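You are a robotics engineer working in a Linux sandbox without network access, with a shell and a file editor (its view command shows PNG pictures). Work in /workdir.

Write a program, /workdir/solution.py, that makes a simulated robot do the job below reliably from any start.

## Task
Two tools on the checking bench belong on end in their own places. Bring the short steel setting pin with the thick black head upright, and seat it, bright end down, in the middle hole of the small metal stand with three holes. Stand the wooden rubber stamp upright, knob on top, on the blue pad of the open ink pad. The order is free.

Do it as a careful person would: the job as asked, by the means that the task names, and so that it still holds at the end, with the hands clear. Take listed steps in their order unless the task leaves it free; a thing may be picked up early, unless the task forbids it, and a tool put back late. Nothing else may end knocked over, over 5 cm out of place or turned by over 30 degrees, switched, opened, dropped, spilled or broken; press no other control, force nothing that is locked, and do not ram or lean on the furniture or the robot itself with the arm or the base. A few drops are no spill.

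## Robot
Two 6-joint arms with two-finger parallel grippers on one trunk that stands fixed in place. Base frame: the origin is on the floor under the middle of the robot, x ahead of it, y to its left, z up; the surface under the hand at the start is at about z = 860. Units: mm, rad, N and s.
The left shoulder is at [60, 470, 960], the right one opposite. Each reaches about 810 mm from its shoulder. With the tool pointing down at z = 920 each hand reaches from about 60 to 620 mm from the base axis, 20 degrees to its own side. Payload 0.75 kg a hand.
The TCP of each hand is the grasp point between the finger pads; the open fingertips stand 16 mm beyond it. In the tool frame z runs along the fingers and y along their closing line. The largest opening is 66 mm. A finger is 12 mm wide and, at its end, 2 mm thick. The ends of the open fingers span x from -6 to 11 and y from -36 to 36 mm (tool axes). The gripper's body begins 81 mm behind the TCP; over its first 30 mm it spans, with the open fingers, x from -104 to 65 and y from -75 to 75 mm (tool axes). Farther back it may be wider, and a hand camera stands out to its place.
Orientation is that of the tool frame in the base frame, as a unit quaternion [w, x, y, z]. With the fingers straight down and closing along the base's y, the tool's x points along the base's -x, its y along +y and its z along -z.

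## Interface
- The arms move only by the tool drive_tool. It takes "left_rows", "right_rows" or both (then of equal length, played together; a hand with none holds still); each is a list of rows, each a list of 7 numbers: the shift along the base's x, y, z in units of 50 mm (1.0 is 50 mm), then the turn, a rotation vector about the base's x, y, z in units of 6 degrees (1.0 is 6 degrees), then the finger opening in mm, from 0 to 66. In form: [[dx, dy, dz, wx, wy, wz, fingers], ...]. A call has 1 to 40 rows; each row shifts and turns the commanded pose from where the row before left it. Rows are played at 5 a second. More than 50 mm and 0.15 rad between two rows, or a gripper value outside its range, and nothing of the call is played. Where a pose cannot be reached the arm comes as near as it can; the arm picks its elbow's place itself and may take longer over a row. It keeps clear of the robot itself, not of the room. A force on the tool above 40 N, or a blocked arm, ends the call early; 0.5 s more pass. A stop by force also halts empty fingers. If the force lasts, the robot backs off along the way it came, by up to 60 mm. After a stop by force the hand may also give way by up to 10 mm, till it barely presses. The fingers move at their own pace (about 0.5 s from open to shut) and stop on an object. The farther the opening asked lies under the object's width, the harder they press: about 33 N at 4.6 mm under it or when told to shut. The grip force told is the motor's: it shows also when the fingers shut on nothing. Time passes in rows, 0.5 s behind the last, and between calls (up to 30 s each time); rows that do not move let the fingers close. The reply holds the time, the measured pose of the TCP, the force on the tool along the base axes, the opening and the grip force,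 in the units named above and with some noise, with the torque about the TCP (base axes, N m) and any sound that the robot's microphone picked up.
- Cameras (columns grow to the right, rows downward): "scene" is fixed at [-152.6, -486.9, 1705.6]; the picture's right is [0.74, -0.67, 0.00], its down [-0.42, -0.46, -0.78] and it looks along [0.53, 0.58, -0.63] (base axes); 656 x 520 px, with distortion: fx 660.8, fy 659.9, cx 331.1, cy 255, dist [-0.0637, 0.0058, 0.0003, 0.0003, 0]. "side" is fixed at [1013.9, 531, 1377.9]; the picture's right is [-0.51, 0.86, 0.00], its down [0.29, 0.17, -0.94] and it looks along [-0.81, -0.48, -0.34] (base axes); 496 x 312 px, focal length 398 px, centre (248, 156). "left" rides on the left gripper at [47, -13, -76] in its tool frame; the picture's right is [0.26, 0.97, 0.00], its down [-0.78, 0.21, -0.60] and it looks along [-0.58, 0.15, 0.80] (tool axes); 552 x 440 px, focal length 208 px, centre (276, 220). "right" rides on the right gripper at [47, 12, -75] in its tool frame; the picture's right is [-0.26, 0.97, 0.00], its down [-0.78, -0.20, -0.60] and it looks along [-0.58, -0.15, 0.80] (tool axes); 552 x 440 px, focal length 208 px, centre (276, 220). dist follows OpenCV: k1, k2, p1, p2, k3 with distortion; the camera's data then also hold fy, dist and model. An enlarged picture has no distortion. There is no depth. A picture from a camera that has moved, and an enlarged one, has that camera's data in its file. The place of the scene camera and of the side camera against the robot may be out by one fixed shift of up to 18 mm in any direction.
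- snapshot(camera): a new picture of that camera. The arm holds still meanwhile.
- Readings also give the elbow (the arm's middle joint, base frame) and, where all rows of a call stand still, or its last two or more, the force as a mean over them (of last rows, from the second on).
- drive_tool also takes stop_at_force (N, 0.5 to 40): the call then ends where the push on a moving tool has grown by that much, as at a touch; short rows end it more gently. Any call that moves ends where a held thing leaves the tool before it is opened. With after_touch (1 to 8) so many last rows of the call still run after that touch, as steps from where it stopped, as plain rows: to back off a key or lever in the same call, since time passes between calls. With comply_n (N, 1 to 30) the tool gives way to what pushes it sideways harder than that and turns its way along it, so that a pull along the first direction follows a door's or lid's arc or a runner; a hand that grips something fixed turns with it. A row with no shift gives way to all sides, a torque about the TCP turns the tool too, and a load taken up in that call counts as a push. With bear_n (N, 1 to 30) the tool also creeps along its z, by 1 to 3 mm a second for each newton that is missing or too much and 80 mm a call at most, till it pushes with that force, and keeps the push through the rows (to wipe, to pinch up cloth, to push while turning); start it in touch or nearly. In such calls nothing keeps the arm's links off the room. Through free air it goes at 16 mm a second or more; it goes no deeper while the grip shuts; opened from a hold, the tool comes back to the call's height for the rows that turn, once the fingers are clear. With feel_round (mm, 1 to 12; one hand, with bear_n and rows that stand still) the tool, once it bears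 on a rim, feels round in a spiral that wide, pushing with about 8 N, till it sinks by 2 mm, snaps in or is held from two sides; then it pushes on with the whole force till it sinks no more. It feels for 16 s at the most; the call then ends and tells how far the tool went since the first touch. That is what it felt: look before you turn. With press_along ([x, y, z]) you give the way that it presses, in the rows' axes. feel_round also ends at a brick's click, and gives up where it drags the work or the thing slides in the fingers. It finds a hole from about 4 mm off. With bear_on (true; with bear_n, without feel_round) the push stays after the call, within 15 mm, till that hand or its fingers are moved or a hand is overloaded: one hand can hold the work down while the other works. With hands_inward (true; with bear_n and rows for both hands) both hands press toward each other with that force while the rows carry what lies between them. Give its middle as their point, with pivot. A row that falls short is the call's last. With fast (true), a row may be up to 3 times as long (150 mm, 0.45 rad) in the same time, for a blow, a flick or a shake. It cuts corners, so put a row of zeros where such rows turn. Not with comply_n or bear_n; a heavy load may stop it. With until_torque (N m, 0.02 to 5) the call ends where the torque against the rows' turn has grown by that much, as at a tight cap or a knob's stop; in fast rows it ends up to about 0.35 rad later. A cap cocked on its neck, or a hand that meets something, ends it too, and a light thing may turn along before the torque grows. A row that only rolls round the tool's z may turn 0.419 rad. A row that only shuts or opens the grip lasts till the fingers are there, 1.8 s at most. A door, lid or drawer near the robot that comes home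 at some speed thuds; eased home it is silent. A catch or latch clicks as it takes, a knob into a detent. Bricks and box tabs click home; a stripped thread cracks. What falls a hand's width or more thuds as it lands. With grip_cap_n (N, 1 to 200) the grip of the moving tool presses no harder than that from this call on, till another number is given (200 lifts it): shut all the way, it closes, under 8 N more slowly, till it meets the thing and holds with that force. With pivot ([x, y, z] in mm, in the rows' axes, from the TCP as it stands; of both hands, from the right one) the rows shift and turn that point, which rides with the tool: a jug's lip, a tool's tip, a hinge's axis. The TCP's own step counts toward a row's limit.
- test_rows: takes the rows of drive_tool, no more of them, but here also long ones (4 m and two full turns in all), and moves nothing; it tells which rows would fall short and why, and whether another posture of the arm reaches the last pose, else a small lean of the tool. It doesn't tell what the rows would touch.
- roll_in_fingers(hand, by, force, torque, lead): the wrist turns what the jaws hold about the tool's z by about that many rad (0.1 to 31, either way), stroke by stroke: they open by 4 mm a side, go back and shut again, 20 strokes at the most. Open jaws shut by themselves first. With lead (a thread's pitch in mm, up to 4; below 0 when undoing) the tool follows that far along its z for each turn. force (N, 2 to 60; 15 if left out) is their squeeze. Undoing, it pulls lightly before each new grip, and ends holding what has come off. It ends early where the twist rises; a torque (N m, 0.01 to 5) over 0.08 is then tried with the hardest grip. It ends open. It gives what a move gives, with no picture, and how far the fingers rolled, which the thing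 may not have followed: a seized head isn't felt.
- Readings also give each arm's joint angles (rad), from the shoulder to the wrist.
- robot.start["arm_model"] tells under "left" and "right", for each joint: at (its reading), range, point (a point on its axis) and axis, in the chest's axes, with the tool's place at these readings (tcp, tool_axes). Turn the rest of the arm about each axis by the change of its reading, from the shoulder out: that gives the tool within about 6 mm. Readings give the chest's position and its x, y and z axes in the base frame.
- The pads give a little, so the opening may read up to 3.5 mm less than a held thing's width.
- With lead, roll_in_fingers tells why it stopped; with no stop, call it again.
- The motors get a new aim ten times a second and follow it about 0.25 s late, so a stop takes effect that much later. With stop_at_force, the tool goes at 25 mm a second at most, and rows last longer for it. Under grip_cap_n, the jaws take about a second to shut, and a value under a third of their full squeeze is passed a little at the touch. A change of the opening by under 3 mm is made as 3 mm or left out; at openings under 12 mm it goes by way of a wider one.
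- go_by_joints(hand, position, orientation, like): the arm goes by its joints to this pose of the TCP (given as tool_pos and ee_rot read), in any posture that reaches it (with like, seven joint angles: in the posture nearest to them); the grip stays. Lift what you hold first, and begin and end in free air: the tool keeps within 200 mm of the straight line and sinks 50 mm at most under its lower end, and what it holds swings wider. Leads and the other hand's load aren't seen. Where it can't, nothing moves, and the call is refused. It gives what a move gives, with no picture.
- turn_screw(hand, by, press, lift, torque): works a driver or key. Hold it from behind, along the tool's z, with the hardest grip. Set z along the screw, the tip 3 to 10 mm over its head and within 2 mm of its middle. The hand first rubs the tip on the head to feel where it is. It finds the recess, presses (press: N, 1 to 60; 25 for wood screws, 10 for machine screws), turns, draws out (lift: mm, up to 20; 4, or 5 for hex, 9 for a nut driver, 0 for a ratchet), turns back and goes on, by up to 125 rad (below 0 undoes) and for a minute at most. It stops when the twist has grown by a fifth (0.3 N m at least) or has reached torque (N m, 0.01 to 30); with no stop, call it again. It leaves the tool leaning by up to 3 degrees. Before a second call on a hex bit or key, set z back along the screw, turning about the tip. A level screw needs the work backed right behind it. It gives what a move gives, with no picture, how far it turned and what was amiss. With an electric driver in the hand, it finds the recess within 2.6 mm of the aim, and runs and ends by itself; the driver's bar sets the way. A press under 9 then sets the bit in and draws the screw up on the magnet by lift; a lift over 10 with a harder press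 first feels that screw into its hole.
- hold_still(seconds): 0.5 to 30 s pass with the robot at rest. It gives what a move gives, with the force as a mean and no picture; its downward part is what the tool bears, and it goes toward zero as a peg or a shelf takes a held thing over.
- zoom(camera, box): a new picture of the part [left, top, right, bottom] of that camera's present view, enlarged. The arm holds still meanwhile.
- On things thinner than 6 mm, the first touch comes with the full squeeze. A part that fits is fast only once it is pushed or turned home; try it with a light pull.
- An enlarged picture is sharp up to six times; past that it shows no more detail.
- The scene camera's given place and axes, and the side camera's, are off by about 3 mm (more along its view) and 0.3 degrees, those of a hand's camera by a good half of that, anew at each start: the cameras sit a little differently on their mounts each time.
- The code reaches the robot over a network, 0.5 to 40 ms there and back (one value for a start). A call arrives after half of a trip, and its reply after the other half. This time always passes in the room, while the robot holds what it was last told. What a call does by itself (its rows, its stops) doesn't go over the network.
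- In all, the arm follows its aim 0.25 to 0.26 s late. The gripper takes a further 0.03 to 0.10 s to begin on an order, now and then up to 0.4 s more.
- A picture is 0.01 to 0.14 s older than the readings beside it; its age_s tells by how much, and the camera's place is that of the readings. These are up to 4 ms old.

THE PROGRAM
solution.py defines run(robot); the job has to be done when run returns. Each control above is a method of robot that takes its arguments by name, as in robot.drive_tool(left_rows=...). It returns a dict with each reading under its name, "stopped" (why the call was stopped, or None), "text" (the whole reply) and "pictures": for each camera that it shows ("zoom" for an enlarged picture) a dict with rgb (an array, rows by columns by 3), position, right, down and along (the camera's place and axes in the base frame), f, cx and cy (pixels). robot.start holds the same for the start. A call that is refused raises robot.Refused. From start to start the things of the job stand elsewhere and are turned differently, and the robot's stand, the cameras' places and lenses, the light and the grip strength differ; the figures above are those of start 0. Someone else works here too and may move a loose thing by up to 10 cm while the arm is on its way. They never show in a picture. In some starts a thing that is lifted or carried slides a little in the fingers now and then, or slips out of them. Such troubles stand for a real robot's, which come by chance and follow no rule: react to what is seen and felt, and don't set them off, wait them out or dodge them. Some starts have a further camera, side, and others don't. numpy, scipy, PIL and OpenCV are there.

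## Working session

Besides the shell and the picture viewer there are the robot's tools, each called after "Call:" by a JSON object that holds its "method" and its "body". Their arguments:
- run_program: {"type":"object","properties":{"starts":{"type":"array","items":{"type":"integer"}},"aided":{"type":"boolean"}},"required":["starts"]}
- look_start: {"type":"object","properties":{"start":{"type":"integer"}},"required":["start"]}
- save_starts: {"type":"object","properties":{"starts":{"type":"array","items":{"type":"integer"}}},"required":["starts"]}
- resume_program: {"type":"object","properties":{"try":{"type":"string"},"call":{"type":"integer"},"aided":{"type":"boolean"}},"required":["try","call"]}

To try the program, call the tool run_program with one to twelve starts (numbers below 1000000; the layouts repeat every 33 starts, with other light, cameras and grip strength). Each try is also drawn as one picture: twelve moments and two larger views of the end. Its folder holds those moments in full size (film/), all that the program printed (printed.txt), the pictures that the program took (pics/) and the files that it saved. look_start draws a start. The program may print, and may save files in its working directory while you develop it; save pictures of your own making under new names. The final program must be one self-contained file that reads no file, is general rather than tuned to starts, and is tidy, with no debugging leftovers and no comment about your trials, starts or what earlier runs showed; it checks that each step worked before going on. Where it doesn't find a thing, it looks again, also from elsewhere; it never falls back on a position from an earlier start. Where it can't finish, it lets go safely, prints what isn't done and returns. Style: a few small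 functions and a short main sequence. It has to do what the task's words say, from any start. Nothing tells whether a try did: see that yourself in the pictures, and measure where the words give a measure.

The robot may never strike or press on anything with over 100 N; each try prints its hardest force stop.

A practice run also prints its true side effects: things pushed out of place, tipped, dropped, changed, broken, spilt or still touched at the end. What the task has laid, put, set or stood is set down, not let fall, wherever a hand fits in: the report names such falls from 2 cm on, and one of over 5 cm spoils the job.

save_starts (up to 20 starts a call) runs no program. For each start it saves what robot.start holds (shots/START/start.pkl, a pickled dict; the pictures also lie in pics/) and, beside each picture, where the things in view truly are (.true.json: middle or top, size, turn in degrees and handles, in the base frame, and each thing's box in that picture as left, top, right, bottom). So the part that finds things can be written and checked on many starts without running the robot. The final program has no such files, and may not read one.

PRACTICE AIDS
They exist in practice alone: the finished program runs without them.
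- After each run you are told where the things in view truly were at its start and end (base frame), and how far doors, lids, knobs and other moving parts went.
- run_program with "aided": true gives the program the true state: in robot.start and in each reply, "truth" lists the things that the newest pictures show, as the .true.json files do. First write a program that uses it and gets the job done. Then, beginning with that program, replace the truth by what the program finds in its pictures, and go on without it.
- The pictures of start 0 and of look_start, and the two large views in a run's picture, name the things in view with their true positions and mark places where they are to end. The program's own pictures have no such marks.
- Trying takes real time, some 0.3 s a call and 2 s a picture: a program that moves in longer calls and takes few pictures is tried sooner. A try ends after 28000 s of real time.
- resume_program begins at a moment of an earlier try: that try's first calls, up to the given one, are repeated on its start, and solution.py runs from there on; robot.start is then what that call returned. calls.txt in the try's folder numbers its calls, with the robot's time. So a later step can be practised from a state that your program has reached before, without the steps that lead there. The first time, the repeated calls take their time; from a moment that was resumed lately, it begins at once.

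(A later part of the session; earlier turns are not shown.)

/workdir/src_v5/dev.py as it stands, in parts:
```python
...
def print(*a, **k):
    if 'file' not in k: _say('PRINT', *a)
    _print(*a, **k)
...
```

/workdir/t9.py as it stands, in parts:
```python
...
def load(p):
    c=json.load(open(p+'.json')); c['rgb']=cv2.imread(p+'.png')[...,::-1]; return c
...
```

View /workdir/look108.png

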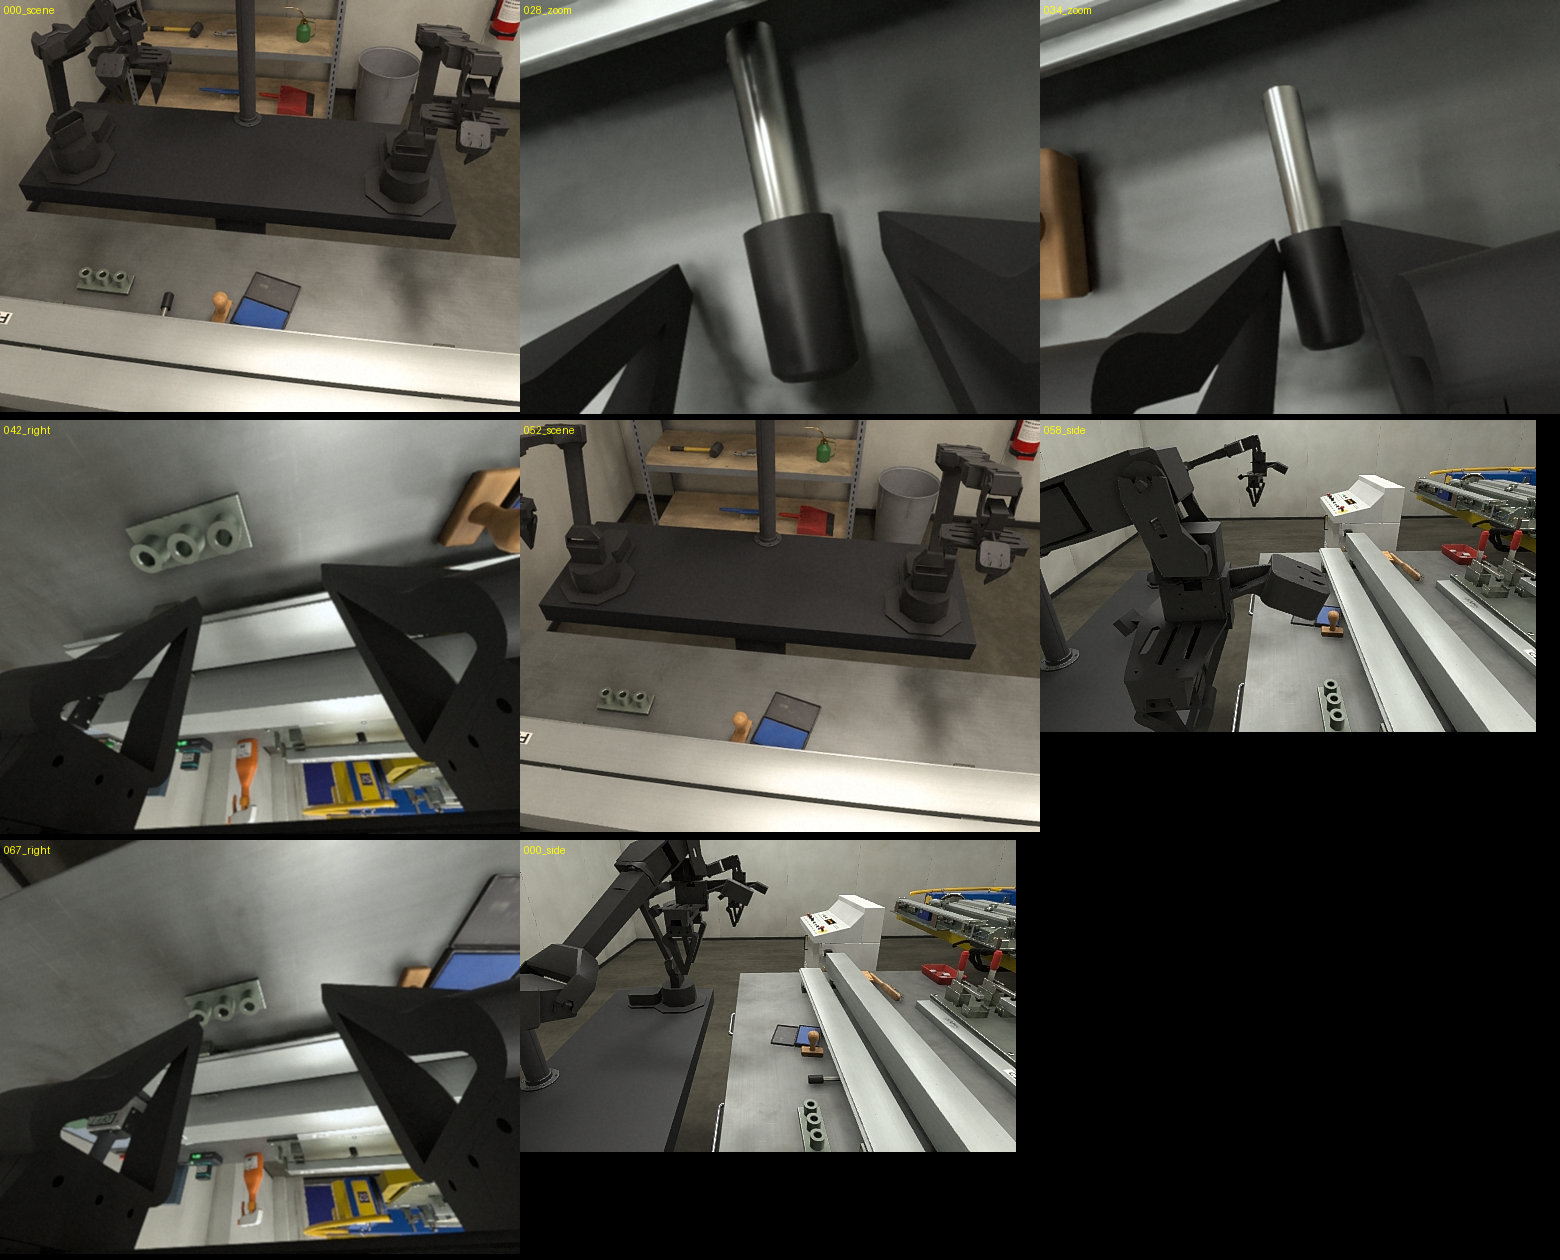

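```bash
cd /workdir && python3 - <<'E'
from PIL import Image, ImageDraw
import json,glob,os
d='runs/028_start108/pics/'
fs=sorted(glob.glob(d+'*.json'),key=lambda f:int(os.path.basename(f).split('_')[0]))
print(len(fs))
seen=[]
for f in fs:
    j=json.load(open(f)); n=os.path.basename(f)[:-5]
    p=j.get('position')
    if p[2]<1300:
        key=tuple(round(v/8) for v in p)
        if not any(max(abs(a-b) for a,b in zip(key,k))<=1 for k in seen):
            seen.append(key); print(n,p,[round(v,2) for v in j['along']])
E
```

```text
1754
000_left [254.1, 457.6, 1234.0] [0.57, 0.16, -0.81]
000_right [204.1, -133.5, 1285.1] [0.57, -0.16, -0.8]
008_right [423.6, -103.9, 1053.4] [0.82, 0.07, -0.57]
011_right [408.8, -223.7, 1091.1] [0.71, -0.15, -0.69]
017_zoom [478.0, -75.4, 1005.3] [-0.03, 0.13, -0.99]
019_zoom [495.8, -77.0, 983.6] [-0.04, 0.14, -0.99]
021_zoom [508.8, -77.6, 969.2] [-0.08, 0.16, -0.98]
042_right [421.5, -129.1, 1076.3] [0.69, -0.18, -0.7]
067_right [333.8, -120.8, 1138.0] [0.68, -0.18, -0.71]
076_left [325.6, 115.7, 1136.8] [0.7, 0.17, -0.69]
086_right [328.6, -320.6, 1140.2] [0.68, -0.17, -0.71]
096_left [327.5, 320.6, 1139.2] [0.69, 0.16, -0.7]
106_right [267.7, -27.7, 1099.5] [0.9, 0.06, -0.43]
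484_right [404.5, -177.0, 1112.7] [0.71, -0.15, -0.69]
787_right [483.2, -276.0, 1112.8] [0.7, -0.15, -0.7]
1204_left [386.2, 59.7, 1054.6] [0.9, -0.07, -0.42]
1209_left [418.3, 104.2, 1057.2] [0.82, 0.15, -0.55]
1213_zoom [452.0, 150.7, 1004.5] [0.55, -0.76, -0.34]
1215_zoom [471.3, 137.0, 988.2] [0.54, -0.76, -0.37]
1217_zoom [476.5, 127.7, 972.2] [0.52, -0.76, -0.39]
1223_zoom [458.3, 120.1, 1002.8] [0.53, -0.75, -0.4]
1225_zoom [457.4, 90.7, 1052.7] [0.73, 0.47, -0.5]
1227_zoom [454.2, 89.7, 1016.1] [0.78, 0.46, -0.42]
1229_zoom [451.3, 90.7, 1002.7] [0.79, 0.45, -0.42]
1236_zoom [452.7, 90.7, 987.3] [0.79, 0.43, -0.44]
1240_zoom [392.7, 80.1, 1058.0] [0.83, 0.38, -0.41]
1412_left [365.3, 39.5, 1035.7] [0.9, 0.16, -0.41]
1424_zoom [515.5, -80.1, 947.1] [-0.0, 0.98, -0.19]
1922_zoom [482.4, -111.4, 960.4] [0.21, 0.94, -0.26]
2119_right [406.9, -279.4, 1095.1] [0.56, 0.63, -0.53]
2127_right [410.2, -203.7, 1082.1] [0.7, -0.16, -0.7]
2131_zoom [515.2, -121.9, 1030.1] [-0.48, -0.6, -0.64]
```

```bash
cd /workdir && python3 - <<'E'
from PIL import Image, ImageDraw
import json,os,numpy as np
d='runs/028_start108/pics/'
names=['106_right','484_right','787_right','1412_left','1424_zoom','1922_zoom','2119_right','2127_right','2131_zoom']
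W=552;H=440
S=Image.new('RGB',(W*3,H*3))
for i,n in enumerate(names):
    im=Image.open(d+n+'.png').convert('RGB')
    im=Image.fromarray((255*(np.array(im)/255)**.6).astype('uint8'))
    im.thumbnail((W,H)); ImageDraw.Draw(im).text((4,4),n,fill=(255,255,0))
    S.paste(im,((i%3)*W,(i//3)*H))
S.save('/workdir/look108.png')
E
```

```text
(no output)
```

View /workdir/look108.png

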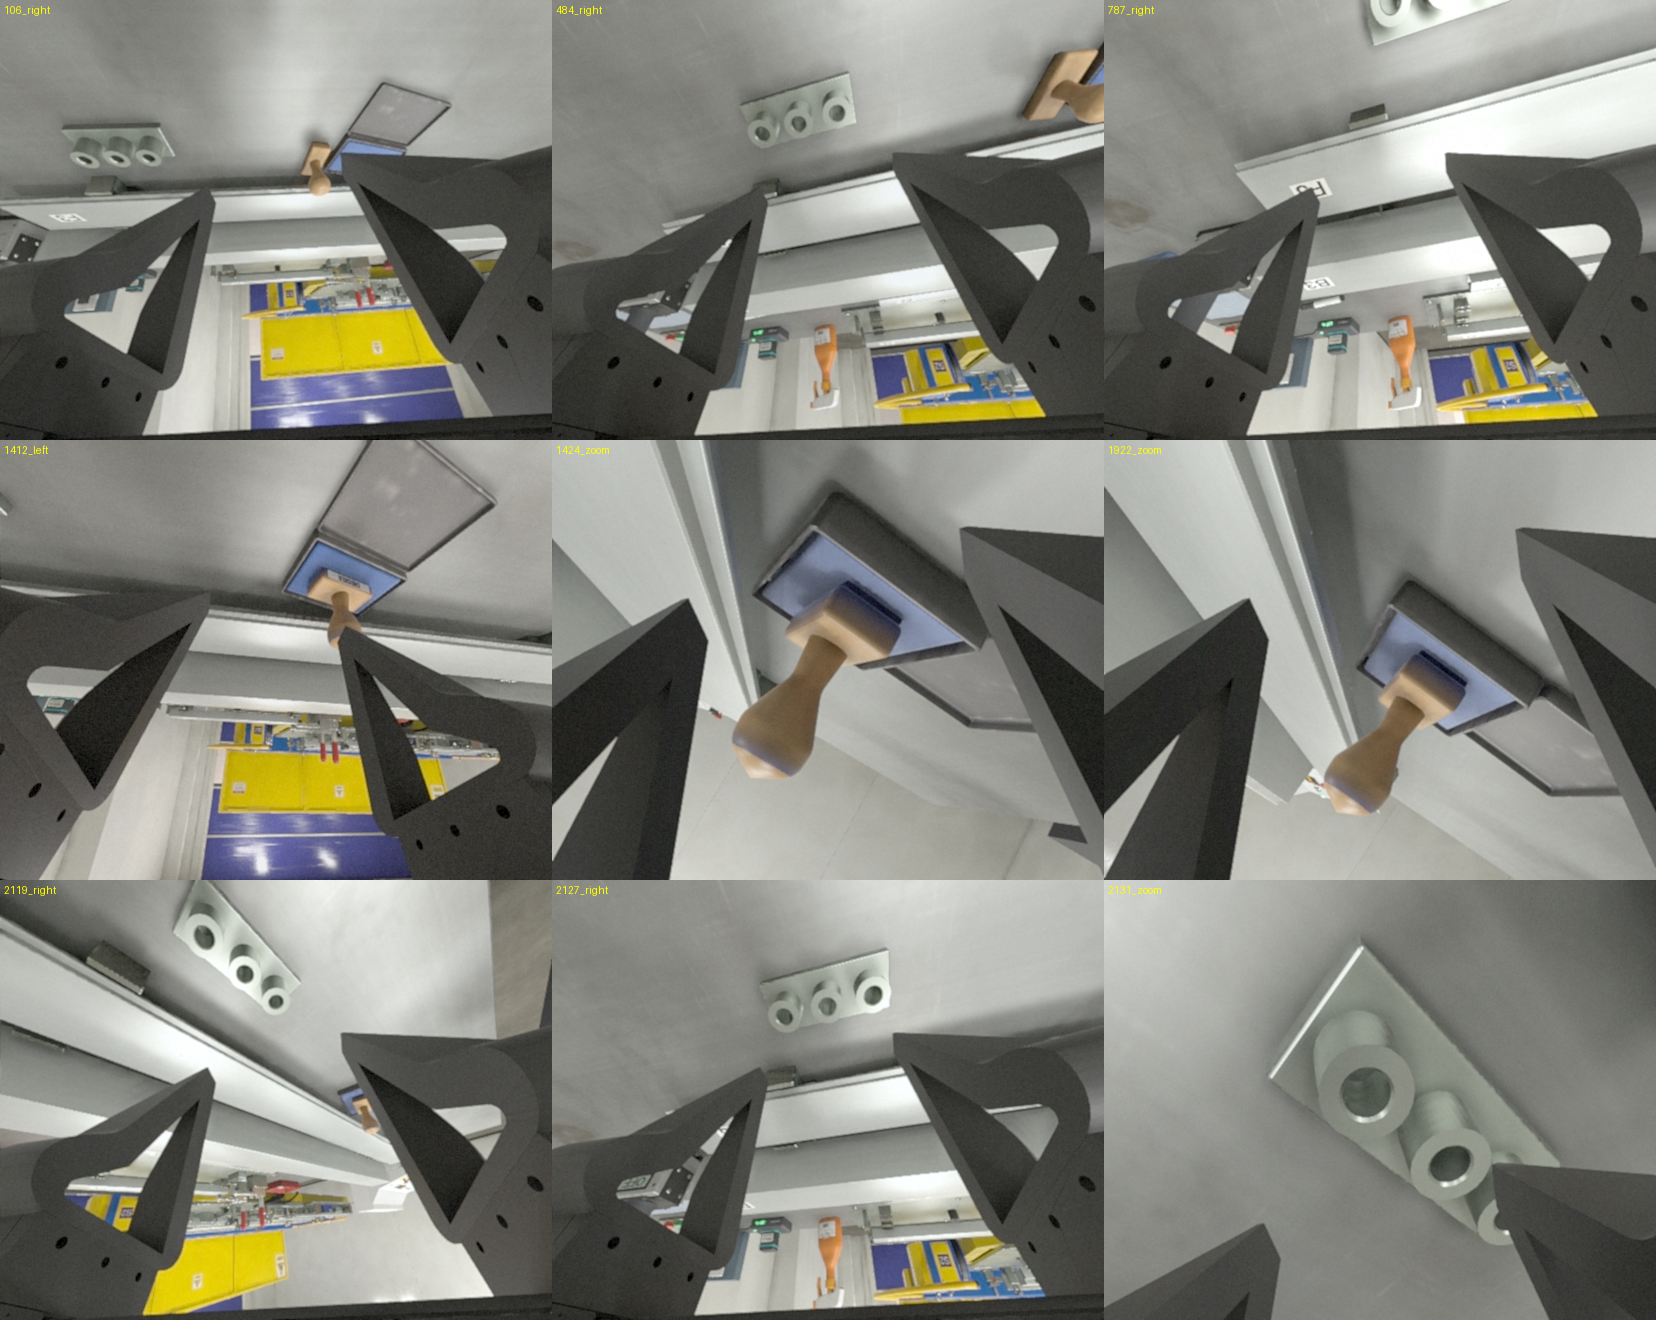

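```bash
cd /workdir && for d in runs/0{1,2}*; do if grep -q "left the" $d/printed.txt 2>/dev/null; then echo "== $d: $(grep -c . $d/printed.txt) lines; $(tail -1 $d/calls.txt)"; grep -v "^ " $d/printed.txt | cut -c1-110 | uniq -c | head -6; fi; done 2>&1 | tail -80; ls runs | wc -l; cat ed.py; cat mk.sh
```

```text
== runs/021_start45: 17 lines; 872 973.7 s zoom
      1 the right arm stopped short: stopped in row 14 (right hand): the held thing left the tool; the commanded pose 
      2 the setting pin is not where it seemed to be
      6 the setting pin is no longer where it was
      1 no hand can take the setting pin as it seems to lie
      1 the setting pin is not where it seemed to be
      1 the setting pin is no longer where it was
== runs/022_start80: 1 lines; 117 150.6 s zoom
      1 the left arm stopped short: stopped in row 10 (left hand): the held thing left the tool; the commanded pose is
== runs/023_start89: 1 lines; 158 220.5 s zoom
      1 the right arm stopped short: stopped in row 1 (right hand): the held thing left the tool; the commanded pose i
== runs/023_start92: 3 lines; 173 247.1 s zoom
      1 the right arm stopped short: stopped in row 6 (right hand): the held thing left the tool; the commanded pose i
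      1 the setting pin is no longer where it was
      1 the left arm stopped short: stopped in row 10 (left hand): the held thing left the tool; the commanded pose is
== runs/025_start91: 4 lines; 229 309.6 s zoom
      1 the setting pin is no longer where it was
      1 the rubber stamp is no longer where it was
      1 the left arm stopped short: stopped in row 6 (left hand): the held thing left the tool; the commanded pose is 
      1 the left arm stopped short: stopped in row 7 (left hand): the held thing left the tool; the commanded pose is 
== runs/028_start108: 18 lines; 2194 2504.1 s zoom
      1 the right arm stopped short: stopped in row 19 (right hand): the held thing left the tool; the commanded pose 
      8 cannot see the setting pin
      1 the setting pin is no longer where it was
      3 cannot see the setting pin
      2 the setting pin is no longer where it was
      1 the right arm cannot reach on from here
== runs/028_start111: 2 lines; 214 307.1 s zoom
      1 the rubber stamp is no longer where it was
      1 the left arm stopped short: stopped in row 6 (left hand): the held thing left the tool; the commanded pose is 
== runs/028_start113: 1 lines; 141 197.8 s zoom
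      1 the right arm stopped short: stopped in row 6 (right hand): the held thing left the tool; the commanded pose i
82
def sub(f,a,b):
    f='/workdir/src/'+f+'.py'; s=open(f).read(); assert s.count(a)==1,(f,a,s.count(a)); open(f,'w').write(s.replace(a,b))
def between(f,a,b,new):
    f='/workdir/src/'+f+'.py'; s=open(f).read(); assert s.count(a)==1,(f,a,s.count(a)); i=s.index(a); j=s.index(b,i+1) if b else len(s); open(f,'w').write(s[:i]+new+s[j:])
#!/bin/bash
cd /workdir; cat src/geo.py src/shapes.py src/vision.py src/arm.py src/cell.py src/jobs.py > solution.py
for x in "$@"; do cat src/$x.py >> solution.py; done
python3 -c "compile(open('solution.py').read(),'s','exec')"
```

```bash
cd /workdir && cat src/dev.py | head -80; for r in 021_start45 022_start80 023_start92 025_start91; do echo "=== $r"; grep -n -B6 -A6 "left the tool" runs/$r/log.txt | cut -c1-220 | head -44; done
```

```text
# ================================================================ development wrapper
import pickle, traceback, time as _time
np.set_printoptions(suppress=True, precision=1, linewidth=200)
_LOG, _FITS, _TRUTH, _NOW = open('log.txt', 'w'), [], {}, [0, 0]
def _say(*a):
    print(f'[{_NOW[1]:3d} {_NOW[0]:5.1f}]', *a, file=_LOG, flush=True)
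_print = print
def print(*a, **k):
    if 'file' not in k: _say('PRINT', *a)
    _print(*a, **k)
class _Spy:
    def __init__(s, robot): s.r = robot; s.start = robot.start; s.Refused = robot.Refused
    def __getattr__(s, name):
        f = getattr(s.r, name)
        def call(**k):
            r = f(**k); _NOW[1] += 1; _NOW[0] = r.get('t', _NOW[0])
            for t in r.get('truth') or []:
                if not (t['name'] == 'ink pad' and 'top' not in t): _TRUTH[t['name']] = t
            if r.get('stopped'): _say('STOPPED', r['stopped'], '|', r['text'][:400])
            s.last = r
            return r
        return call
_locate = locate
def locate(pic, thing, guesses, span, firm):
    t0 = _time.time(); q, T = _locate(pic, thing, guesses, span, firm)
    who = traceback.extract_stack(limit=2)[0].name
    t = _TRUTH.get(thing.name); d = ''
    if t: d = f"true {t.get('centre', t.get('top'))} tilt {t.get('tilt')} yaw {t.get('yaw')}"
    _say(f'  fit#{len(_FITS)} {who} {thing.name[-5:]} q={q:.2f} c={thing.centre(T)} tilt {np.arccos(np.clip(T[2,2],-1,1))/DEG:.0f} moved {thing.centre(T)-thing.centre(guesses[0])} {norm(turn_between(guesses[0],T))/DEG:.0f}deg', d)
    p = {k: v for k, v in pic.items() if k not in ('rgb', 'screens')}
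    _FITS.append(dict(pic=p, png=cv2.imencode('.png', pic['rgb'])[1], screens=[([x.points for x in a], b, c) for a, b, c in pic['screens']],
                      thing=thing.name, guesses=np.array(guesses), span=span, firm=firm, q=q, T=T, who=who, truth=dict(_TRUTH), call=_NOW[1]))
    return q, T
def _wrap(cls, name, report):
    f = getattr(cls, name) if cls else globals()[name]
    def g(*a, **k):
        r = f(*a, **k); _say(report(r, *a, **k)); return r
    setattr(cls, name, g) if cls else globals().__setitem__(name, g)
_wrap(Arm, 'move', lambda r, s, T, *a, **k: f'move{"" if r else "!"} {s.side} to {T[:3,3]} err {s.pose[:3,3]-T[:3,3]} {norm(turn_between(T,s.pose))/DEG:.1f}deg F {np.array(s.robot.last[s.side+"_force"])} gap {s.gap} dev {((s.q-s.command)*1000).round()}')
_wrap(Arm, 'grip', lambda r, s, o, **k: f'grip {s.side} {o} -> {s.gap}')
_wrap(Cell, 'swing', lambda r, c, s, q: f'swing {s.side} to {s.forward(q)[:3,3]} z {(100*s.forward(q)[:3,2]).round()} q {q} err {s.pose[:3,3]-s.forward(q)[:3,3]} rail {c.rail} dev {((s.q-s.command)*1000).round()}')
_wrap(None, 'sight', lambda r, *x, **k: f'SIGHT {r}')
_wrap(None, 'rail_edge', lambda r, *x, **k: f'RAIL {r}')
_PLAYS = []
_play = Arm.play
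def _p(s, c):
    q0, c0 = s.q, s.command
    _play(s, c); _PLAYS.append((s.side, q0, c0, np.array(c), s.q, bool(s.load)))
Arm.play = _p
_wrap(None, 'confirmed', lambda r, c, cam, t: f'CONFIRMED {cam} {t.name} {r}')
_wrap(None, 'plan', lambda r, *a, **k: f'PLAN {r[0].side} {round(np.arccos(-r[1][2,2])/DEG)} direct {r[2]}')
_wrap(None, 'easiest_move', lambda r, *a, **k: f'COST {r[0]:.1f}')
_wrap(Arm, 'touch_down', lambda r, *a, **k: f'TOUCH {r}')
_wrap(Arm, 'ease', lambda r, *a, **k: f'EASE')
_wrap(Cell, 'track_load', lambda r, c, arm, *a, **k: f'HELD {r} {apply(arm.held, HOLD)} axis {(100*arm.held[:3,2]).round()} gap {arm.gap}')
_run = run
def run(robot):
    try:
        _run(_Spy(robot))
    except Exception:
        _say(traceback.format_exc()); _print(traceback.format_exc()[-600:])
    finally:
        pickle.dump(_FITS, open('fits.pkl', 'wb')); pickle.dump(_PLAYS, open('plays.pkl', 'wb'))
=== 021_start45
23-[ 20  22.2] EASE
24-[ 21  23.5] grip right 0 -> 21.1
25-[ 22  25.5] move right to [ 426.6 -119.5  880.6] err [-1.5 -1.5 -5.9] 1.0deg F [12.3 13.3 -7.1] gap 21.1 dev [ -2.  40. -16.  32.  33. -27.]
26-[ 23  27.8] move right to [ 425.1 -121.   919.7] err [-0.5  0.9 -1.2] 0.6deg F [  0.5   0.4 -11.4] gap 21.1 dev [ -1.  41.   3.  26.  25. -28.]
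27-[ 24  27.8]   fit#10 track_load g pin q=0.69 c=[ 446.  -117.7  911.2] tilt 89 moved [-1.9  1.5  1. ] 3deg true [448.0, -115.0, 915.0] tilt 89 yaw -86.0
28-[ 24  27.8] HELD True [-3.4 -0.9  5.9] axis [-84.   2. -54.] gap 21.1
29:[ 25  31.8] STOPPED stopped in row 14 (right hand): the held thing left the tool; the commanded pose is now the measured one | t: 31.8
30-left_tool_pos: [300.2, 470.1, 1156.9]
31-left_ee_rot: [-0.005, 0.0, 1.0, 0.0]
32-left_force: [-0.2, -0.2, 0.2]
33-left_ft_torque: [-0.01, 0.03, -0.02]
34-left_finger_gap: 66.0
35-left_finger_force: 0.0
36-left_joint angles: [0.0, -0.335, 0.0, 1.587, 0.0, 1.901, -0.002]
37-left_elbow: [18.1, 469.9, 1262.9]
38-right_tool_pos: [402.2, -164.7, 956.9]
39-right_ee_rot: [-0.156, 0.787, -0.543, 0.25]
40-right_force: [-3.4, -5.
41:[ 25  31.8] PRINT the right arm stopped short: stopped in row 14 (right hand): the held thing left the tool; the commanded pose is now the measured one
42-[ 26  32.9] grip right 0 -> 0.0
43-[ 27  34.9] grip right 66 -> 66.0
44-[ 28  37.8] move right to [ 371.6 -163.5 1012.8] err [ 0.1  2.  -3.6] 0.5deg F [ 1.2  0.5 -9.3] gap 66.0 dev [-1. 28.  8. -8. -9.  5.]
45-[ 29  42.5] swing right to [ 402.4 -177.5 1010.6] z [ 17.  -0. -98.] q [ 0.8  0.2  1.4 -0.1  1.3  0.8] err [-0.5  0.7  0.4] rail 514.0 dev [ 15.  12. -27. -25.  38.  15.]
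46-[ 31  42.5]   fit#11 examine g pin q=0.29 c=[ 435.2 -209.3  893.5] tilt 71 moved [ 18.4 -31.8  22.5] 97deg true [577.0, -139.0, 871.0] tilt 90 yaw 26.0
47-[ 32  42.5]   fit#12 examine g pin q=0.36 c=[443.9   3.8 886.1] tilt 118 moved [-6.1  9.8 15.1] 168deg true [577.0, -139.0, 871.0] tilt 90 yaw 26.0
=== 022_start80
92-[ 63  86.0]   fit#31 track stamp q=0.60 c=[491.4  72.8 898.4] tilt 45 moved [-0.1 -0.4  0.2] 0deg true [492.0, 70.0, 897.0] tilt 43 yaw -90.0
93-[ 64  87.4] move left to [503.3  74.4 919.1] err [-0.2  2.4 -2. ] 0.5deg F [ 1.  -2.3  5.7] gap 61.9 dev [ -6.  -9.  18.  11.  -7. -14.]
94-[ 65  87.4]   fit#32 track stamp q=0.58 c=[492.   73.2 898.5] tilt 44 moved [0.6 0.4 0.1] 0deg true [492.0, 70.0, 897.0] tilt 43 yaw -90.0
95-[ 66  88.5] move left to [503.7  74.8 919.2] err [ 1.1 -0.4 -0.6] 0.2deg F [-10.8  12.4  -1. ] gap 61.9 dev [ 1.  2. 29.  4. -7. -2.]
96-[ 67  88.5]   fit#33 track stamp q=0.59 c=[491.8  73.1 898.6] tilt 44 moved [-0.2 -0.1  0.1] 0deg true [492.0, 70.0, 897.0] tilt 43 yaw -90.0
97-[ 68  90.1] grip left 0 -> 30.0
98:[ 69  93.0] STOPPED stopped in row 10 (left hand): the held thing left the tool; the commanded pose is now the measured one | t: 93.0
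99-left_tool_pos: [470.7, 73.4, 956.5]
100-left_ee_rot: [0.222, -0.034, 0.974, -0.01]
101-left_force: [-4.4, 4.5, -2.1]
102-left_ft_torque: [0.05, -0.07, -0.03]
103-left_finger_gap: 0.0
104-left_finger_force: 17.0
105-left_joint angles: [0.885, 0.581, 0.0, 1.127, -0.372, 1.161, 1.056]
106-left_elbow: [196.2, 304.1, 1178.0]
107-right_tool_pos: [295.0, -469.1, 1159.1]
108-right_ee_rot: [0.017, -0.011, 1.0, 0.01]
109-right_force: [-2.
110:[ 69  93.0] PRINT the left arm stopped short: stopped in row 10 (left hand): the held thing left the tool; the commanded pose is now the measured one
111-[ 70  94.2] grip left 0 -> 0.0
112-[ 71  95.7] grip left 66 -> 66.1
113-[ 72  98.6] move left to [ 446.9   73.4 1016.3] err [ 2.2 -2.5 -4. ] 0.6deg F [ 2.  -1.8 -7.3] gap 66.1 dev [  3.  40. -15.   2.   6.   4.]
114-[ 73 100.0] swing left to [ 419.3   71.7 1010.4] z [ 34.   0. -94.] q [-0.9  0.5  1.1  0.3  1.4 -1. ] err [-0.8  0.2  1. ] rail 510.0 dev [  1.  38. -31.   6.   9.  -4.]
115-[ 75 100.0]   fit#34 examine stamp q=0.42 c=[494.2  77.  902.9] tilt 10 moved [36.4  5.3 27.5] 126deg true [497.0, 69.0, 899.0] tilt 0 yaw -93.0
116-[ 76 100.0]   fit#35 examine stamp q=0.45 c=[492.   77.2 902. ] tilt 2 moved [-38.   -4.8  26.6] 121deg true [497.0, 69.0, 899.0] tilt 0 yaw -93.0
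=== 023_start92
24-[ 22  25.5]   fit#10 track g pin q=0.67 c=[ 533.7 -119.6  867.4] tilt 91 moved [0.7 0.2 0.1] 1deg true [534.0, -119.0, 871.0] tilt 90 yaw -89.0
25-[ 23  26.9] move! right to [ 510.5 -120.7  872.6] err [-1.3  0.4  2.7] 0.3deg F [5.  5.8 6.6] gap 53.6 dev [  6. -21. -12.  35.  59. -28.]
26-[ 24  26.9]   fit#11 track g pin q=0.67 c=[ 534.1 -119.7  867.3] tilt 91 moved [ 0.4 -0.1 -0.1] 0deg true [534.0, -119.0, 871.0] tilt 90 yaw -89.0
27-[ 25  28.1] EASE
28-[ 26  29.4] grip right 0 -> 21.3
29-[ 27  31.4] move right to [ 475.8 -120.   881.6] err [ 0.8  0.4 -5.6] 0.7deg F [13.1 13.3 -5.9] gap 21.3 dev [ -3.  41. -18.  38.  37. -35.]
30:[ 28  33.5] STOPPED stopped in row 6 (right hand): the held thing left the tool; the commanded pose is now the measured one | t: 33.5
31-left_tool_pos: [300.1, 470.0, 1158.4]
32-left_ee_rot: [-0.004, -0.001, 1.0, 0.0]
33-left_force: [-0.1, -0.2, -1.1]
34-left_ft_torque: [-0.01, -0.03, 0.04]
35-left_finger_gap: 66.1
36-left_finger_force: 0.2
37-left_joint angles: [0.0, -0.335, 0.0, 1.583, 0.0, 1.904, 0.002]
38-left_elbow: [17.0, 469.9, 1262.9]
39-right_tool_pos: [477.0, -119.1, 904.3]
40-right_ee_rot: [-0.01, 0.952, 0.028, 0.306]
41-right_force: [2.1, 1.
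42:[ 28  33.5] PRINT the right arm stopped short: stopped in row 6 (right hand): the held thing left the tool; the commanded pose is now the measured one
43-[ 29  34.7] grip right 0 -> 0.0
44-[ 30  36.2] grip right 66 -> 65.7
45-[ 31  39.2] move right to [ 444.4 -121.4  958.7] err [ 1.   2.  -3.5] 0.3deg F [12.3 14.5 -2.3] gap 65.7 dev [ -1.  30. -13.  -3.  -3.   4.]
46-[ 32  46.1] swing right to [ 463.1 -117.8 1006. ] z [ 34.  -0. -94.] q [ 0.8  0.5  1.1 -0.3  1.3  0.8] err [ 1.  -0.   1.4] rail 566.0 dev [  2.  33. -76.   5.  81. -18.]
47-[ 34  46.1]   fit#12 examine g pin q=0.80 c=[ 502.  -119.5  869.3] tilt 90 moved [ 0.4 -1.7 -1.7] 85deg true [500.0, -115.0, 871.0] tilt 90 yaw -88.0
48-[ 34  46.1] RAIL 566.0
--
185-[124 182.6] move! left to [556.   25.9 915.4] err [-2.4 -4.3  4.2] 0.5deg F [ 11.6 -19.1   5.7] gap 61.6 dev [-18.  21.  11.   9.  -0. -16.]
186-[125 182.6]   fit#62 track stamp q=0.59 c=[545.3  24.1 895.4] tilt 43 moved [ 0.2 -0.   0. ] 0deg true [542.0, 20.0, 897.0] tilt 43 yaw -90.0
187-[126 184.0] move! left to [556.2  25.9 915.4] err [-2.  -5.   4.1] 1.0deg F [  2.  -11.2  15.9] gap 61.2 dev [-25. -21.  11.  10. -10. -15.]
188-[127 184.0]   fit#63 track stamp q=0.60 c=[545.8  24.2 895. ] tilt 44 moved [ 0.5  0.1 -0.4] 0deg true [542.0, 20.0, 897.0] tilt 43 yaw -90.0
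189-[128 185.1] EASE
190-[129 186.4] grip left 0 -> 29.6
191:[130 189.8] STOPPED stopped in row 10 (left hand): the held thing left the tool; the commanded pose is now the measured one | t: 189.8
192-left_tool_pos: [514.4, 23.3, 951.7]
193-left_ee_rot: [0.318, 0.06, 0.939, -0.119]
194-left_force: [0.9, 0.2, 0.8]
195-left_ft_torque: [0.04, 0.14, 0.04]
196-left_finger_gap: 0.0
197-left_finger_force: 16.2
198-left_joint angles: [0.862, 0.634, 0.0, 1.141, -0.403, 0.764, 0.941]
199-left_elbow: [206.9, 299.0, 1165.9]
200-right_tool_pos: [299.5, -472.2, 1154.3]
201-right_ee_rot: [-0.002, 0.026, 0.999, -0.02]
202-right_force: [0.7,
=== 025_start91
181-[127 175.8]   fit#64 track stamp q=0.60 c=[359.6  90.4 899.7] tilt 2 moved [ 0.1 -0.  -0.3] 0deg true [361.0, 90.0, 899.0] tilt 0 yaw -63.0
182-[128 177.4] grip left 0 -> 29.8
183-[129 179.4] move left to [360.6  91.  962.9] err [-0.1 -0.4 -1.5] 0.0deg F [-1.1  1.8 -9.2] gap 27.9 dev [  5.  33.  27.  -9. -16.   7.]
184-[130 179.4]   fit#65 track_load stamp q=0.50 c=[358.6  92.  924.9] tilt 5 moved [-0.6  2.4 -8. ] 5deg true [360.0, 90.0, 920.0] tilt 1 yaw -65.0
185-[130 179.4] HELD True [ 3.4 -0.  14.6] axis [   6.    3. -100.] gap 27.9
186-[130 179.4] DISPLACED ink pad [-56.4 -29.4   0. ]
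187:[131 182.1] STOPPED stopped in row 6 (left hand): the held thing left the tool; the commanded pose is now the measured one | t: 182.1
188-left_tool_pos: [384.9, 201.6, 992.5]
189-left_ee_rot: [-0.002, 0.749, 0.663, 0.002]
190-left_force: [-0.9, 0.6, -0.9]
191-left_ft_torque: [-0.06, -0.14, -0.04]
192-left_finger_gap: 0.0
193-left_finger_force: 23.5
194-left_joint angles: [0.693, 0.227, 0.0, 1.499, -0.005, 1.417, -1.0]
195-left_elbow: [156.8, 390.1, 1238.9]
196-right_tool_pos: [297.8, -471.2, 1161.2]
197-right_ee_rot: [0.025, -0.004, 1.0, 0.008]
198-right_force: [
199:[131 182.1] PRINT the left arm stopped short: stopped in row 6 (left hand): the held thing left the tool; the commanded pose is now the measured one
200-[132 183.3] grip left 0 -> 0.0
201-[133 187.5] swing left to [ 370.   203.9 1015. ] z [ 17.   0. -98.] q [-0.8  0.1  1.6  0.1  1.3 -0.8] err [-0.4  0.1 -0.8] rail 509.0 dev [ -9.  35. -26.  21.  32. -10.]
202-[135 187.5]   fit#66 examine stamp q=0.11 c=[401.4 181.  912.9] tilt 37 moved [ 16.9 -22.9  37.5] 114deg true [444.0, 182.0, 876.0] tilt 89 yaw -68.0
203-[136 187.5]   fit#67 examine stamp q=0.64 c=[442.4 184.1 870.4] tilt 91 moved [34.4 10.1 -5.1] 112deg true [444.0, 182.0, 876.0] tilt 89 yaw -68.0
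204-[137 187.5]   fit#68 examine stamp q=0.63 c=[442.4 184.  870.2] tilt 91 moved [ 3.2 -0.2 -5.2] 112deg true [444.0, 182.0, 876.0] tilt 89 yaw -68.0
205-[137 187.5] RAIL None
--
255-[180 244.5]   fit#81 track stamp q=0.61 c=[359.3  89.8 899.6] tilt 2 moved [ 1.1 -0.5 -0.1] 0deg true [361.0, 89.0, 899.0] tilt 0 yaw -61.0
256-[181 246.0] move left to [360.4  91.  935.5] err [-0.2  0.8 -1.9] 0.2deg F [ 3.7 -5.5  6. ] gap 62.0 dev [ -6. -11.   4.   6.  -5. -10.]
257-[182 246.0]   fit#82 track stamp q=0.61 c=[360.1  89.9 899.4] tilt 2 moved [ 0.8  0.1 -0.1] 0deg true [361.0, 89.0, 899.0] tilt 0 yaw -61.0
258-[183 247.4] move left to [360.9  91.  927.4] err [0.7 0.3 1.2] 0.1deg F [ 3.1 -3.8  6.6] gap 62.0 dev [ -0. -12.   1.  -1.  -2.  -6.]
259-[184 247.4]   fit#83 track stamp q=0.61 c=[360.4  89.5 899.5] tilt 2 moved [ 0.2 -0.3  0.1] 0deg true [361.0, 89.0, 899.0] tilt 0 yaw -61.0
260-[185 248.9] grip left 0 -> 29.8
261:[186 251.6] STOPPED stopped in row 7 (left hand): the held thing left the tool; the commanded pose is now the measured one | t: 251.6
262-left_tool_pos: [363.0, 90.1, 966.0]
263-left_ee_rot: [-0.005, 0.714, 0.7, -0.01]
264-left_force: [8.5, -11.1, 5.6]
265-left_ft_torque: [0.32, 0.33, -0.01]
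266-left_finger_gap: 0.0
267-left_finger_force: 25.5
268-left_joint angles: [0.888, 0.473, 0.0, 1.211, 0.021, 1.466, -0.705]
269-left_elbow: [179.9, 322.9, 1200.0]
270-right_tool_pos: [298.2, -471.3, 1161.2]
271-right_ee_rot: [0.027, -0.005, 1.0, 0.008]
272-right_force: [-0.5
```

```bash
cd /workdir && cmp solution.py final_a.py.bak && echo same; python3 -c "print([s for s in range(116,200) if s%33 not in (1,5,7,21,24,31)])"; ls -d runs/02[1-8]* | wc -l; df -h /workdir | tail -1
```

```text
same
[116, 117, 118, 119, 121, 122, 124, 125, 126, 127, 128, 129, 131, 132, 134, 135, 136, 138, 140, 141, 142, 143, 144, 145, 146, 147, 148, 149, 150, 151, 152, 154, 155, 157, 158, 159, 160, 161, 162, 164, 165, 167, 168, 169, 171, 173, 174, 175, 176, 177, 178, 179, 180, 181, 182, 183, 184, 185, 187, 188, 190, 191, 192, 193, 194, 195, 197, 198]
53
/dev/vda        252G  5.6G   76G   7% /
```

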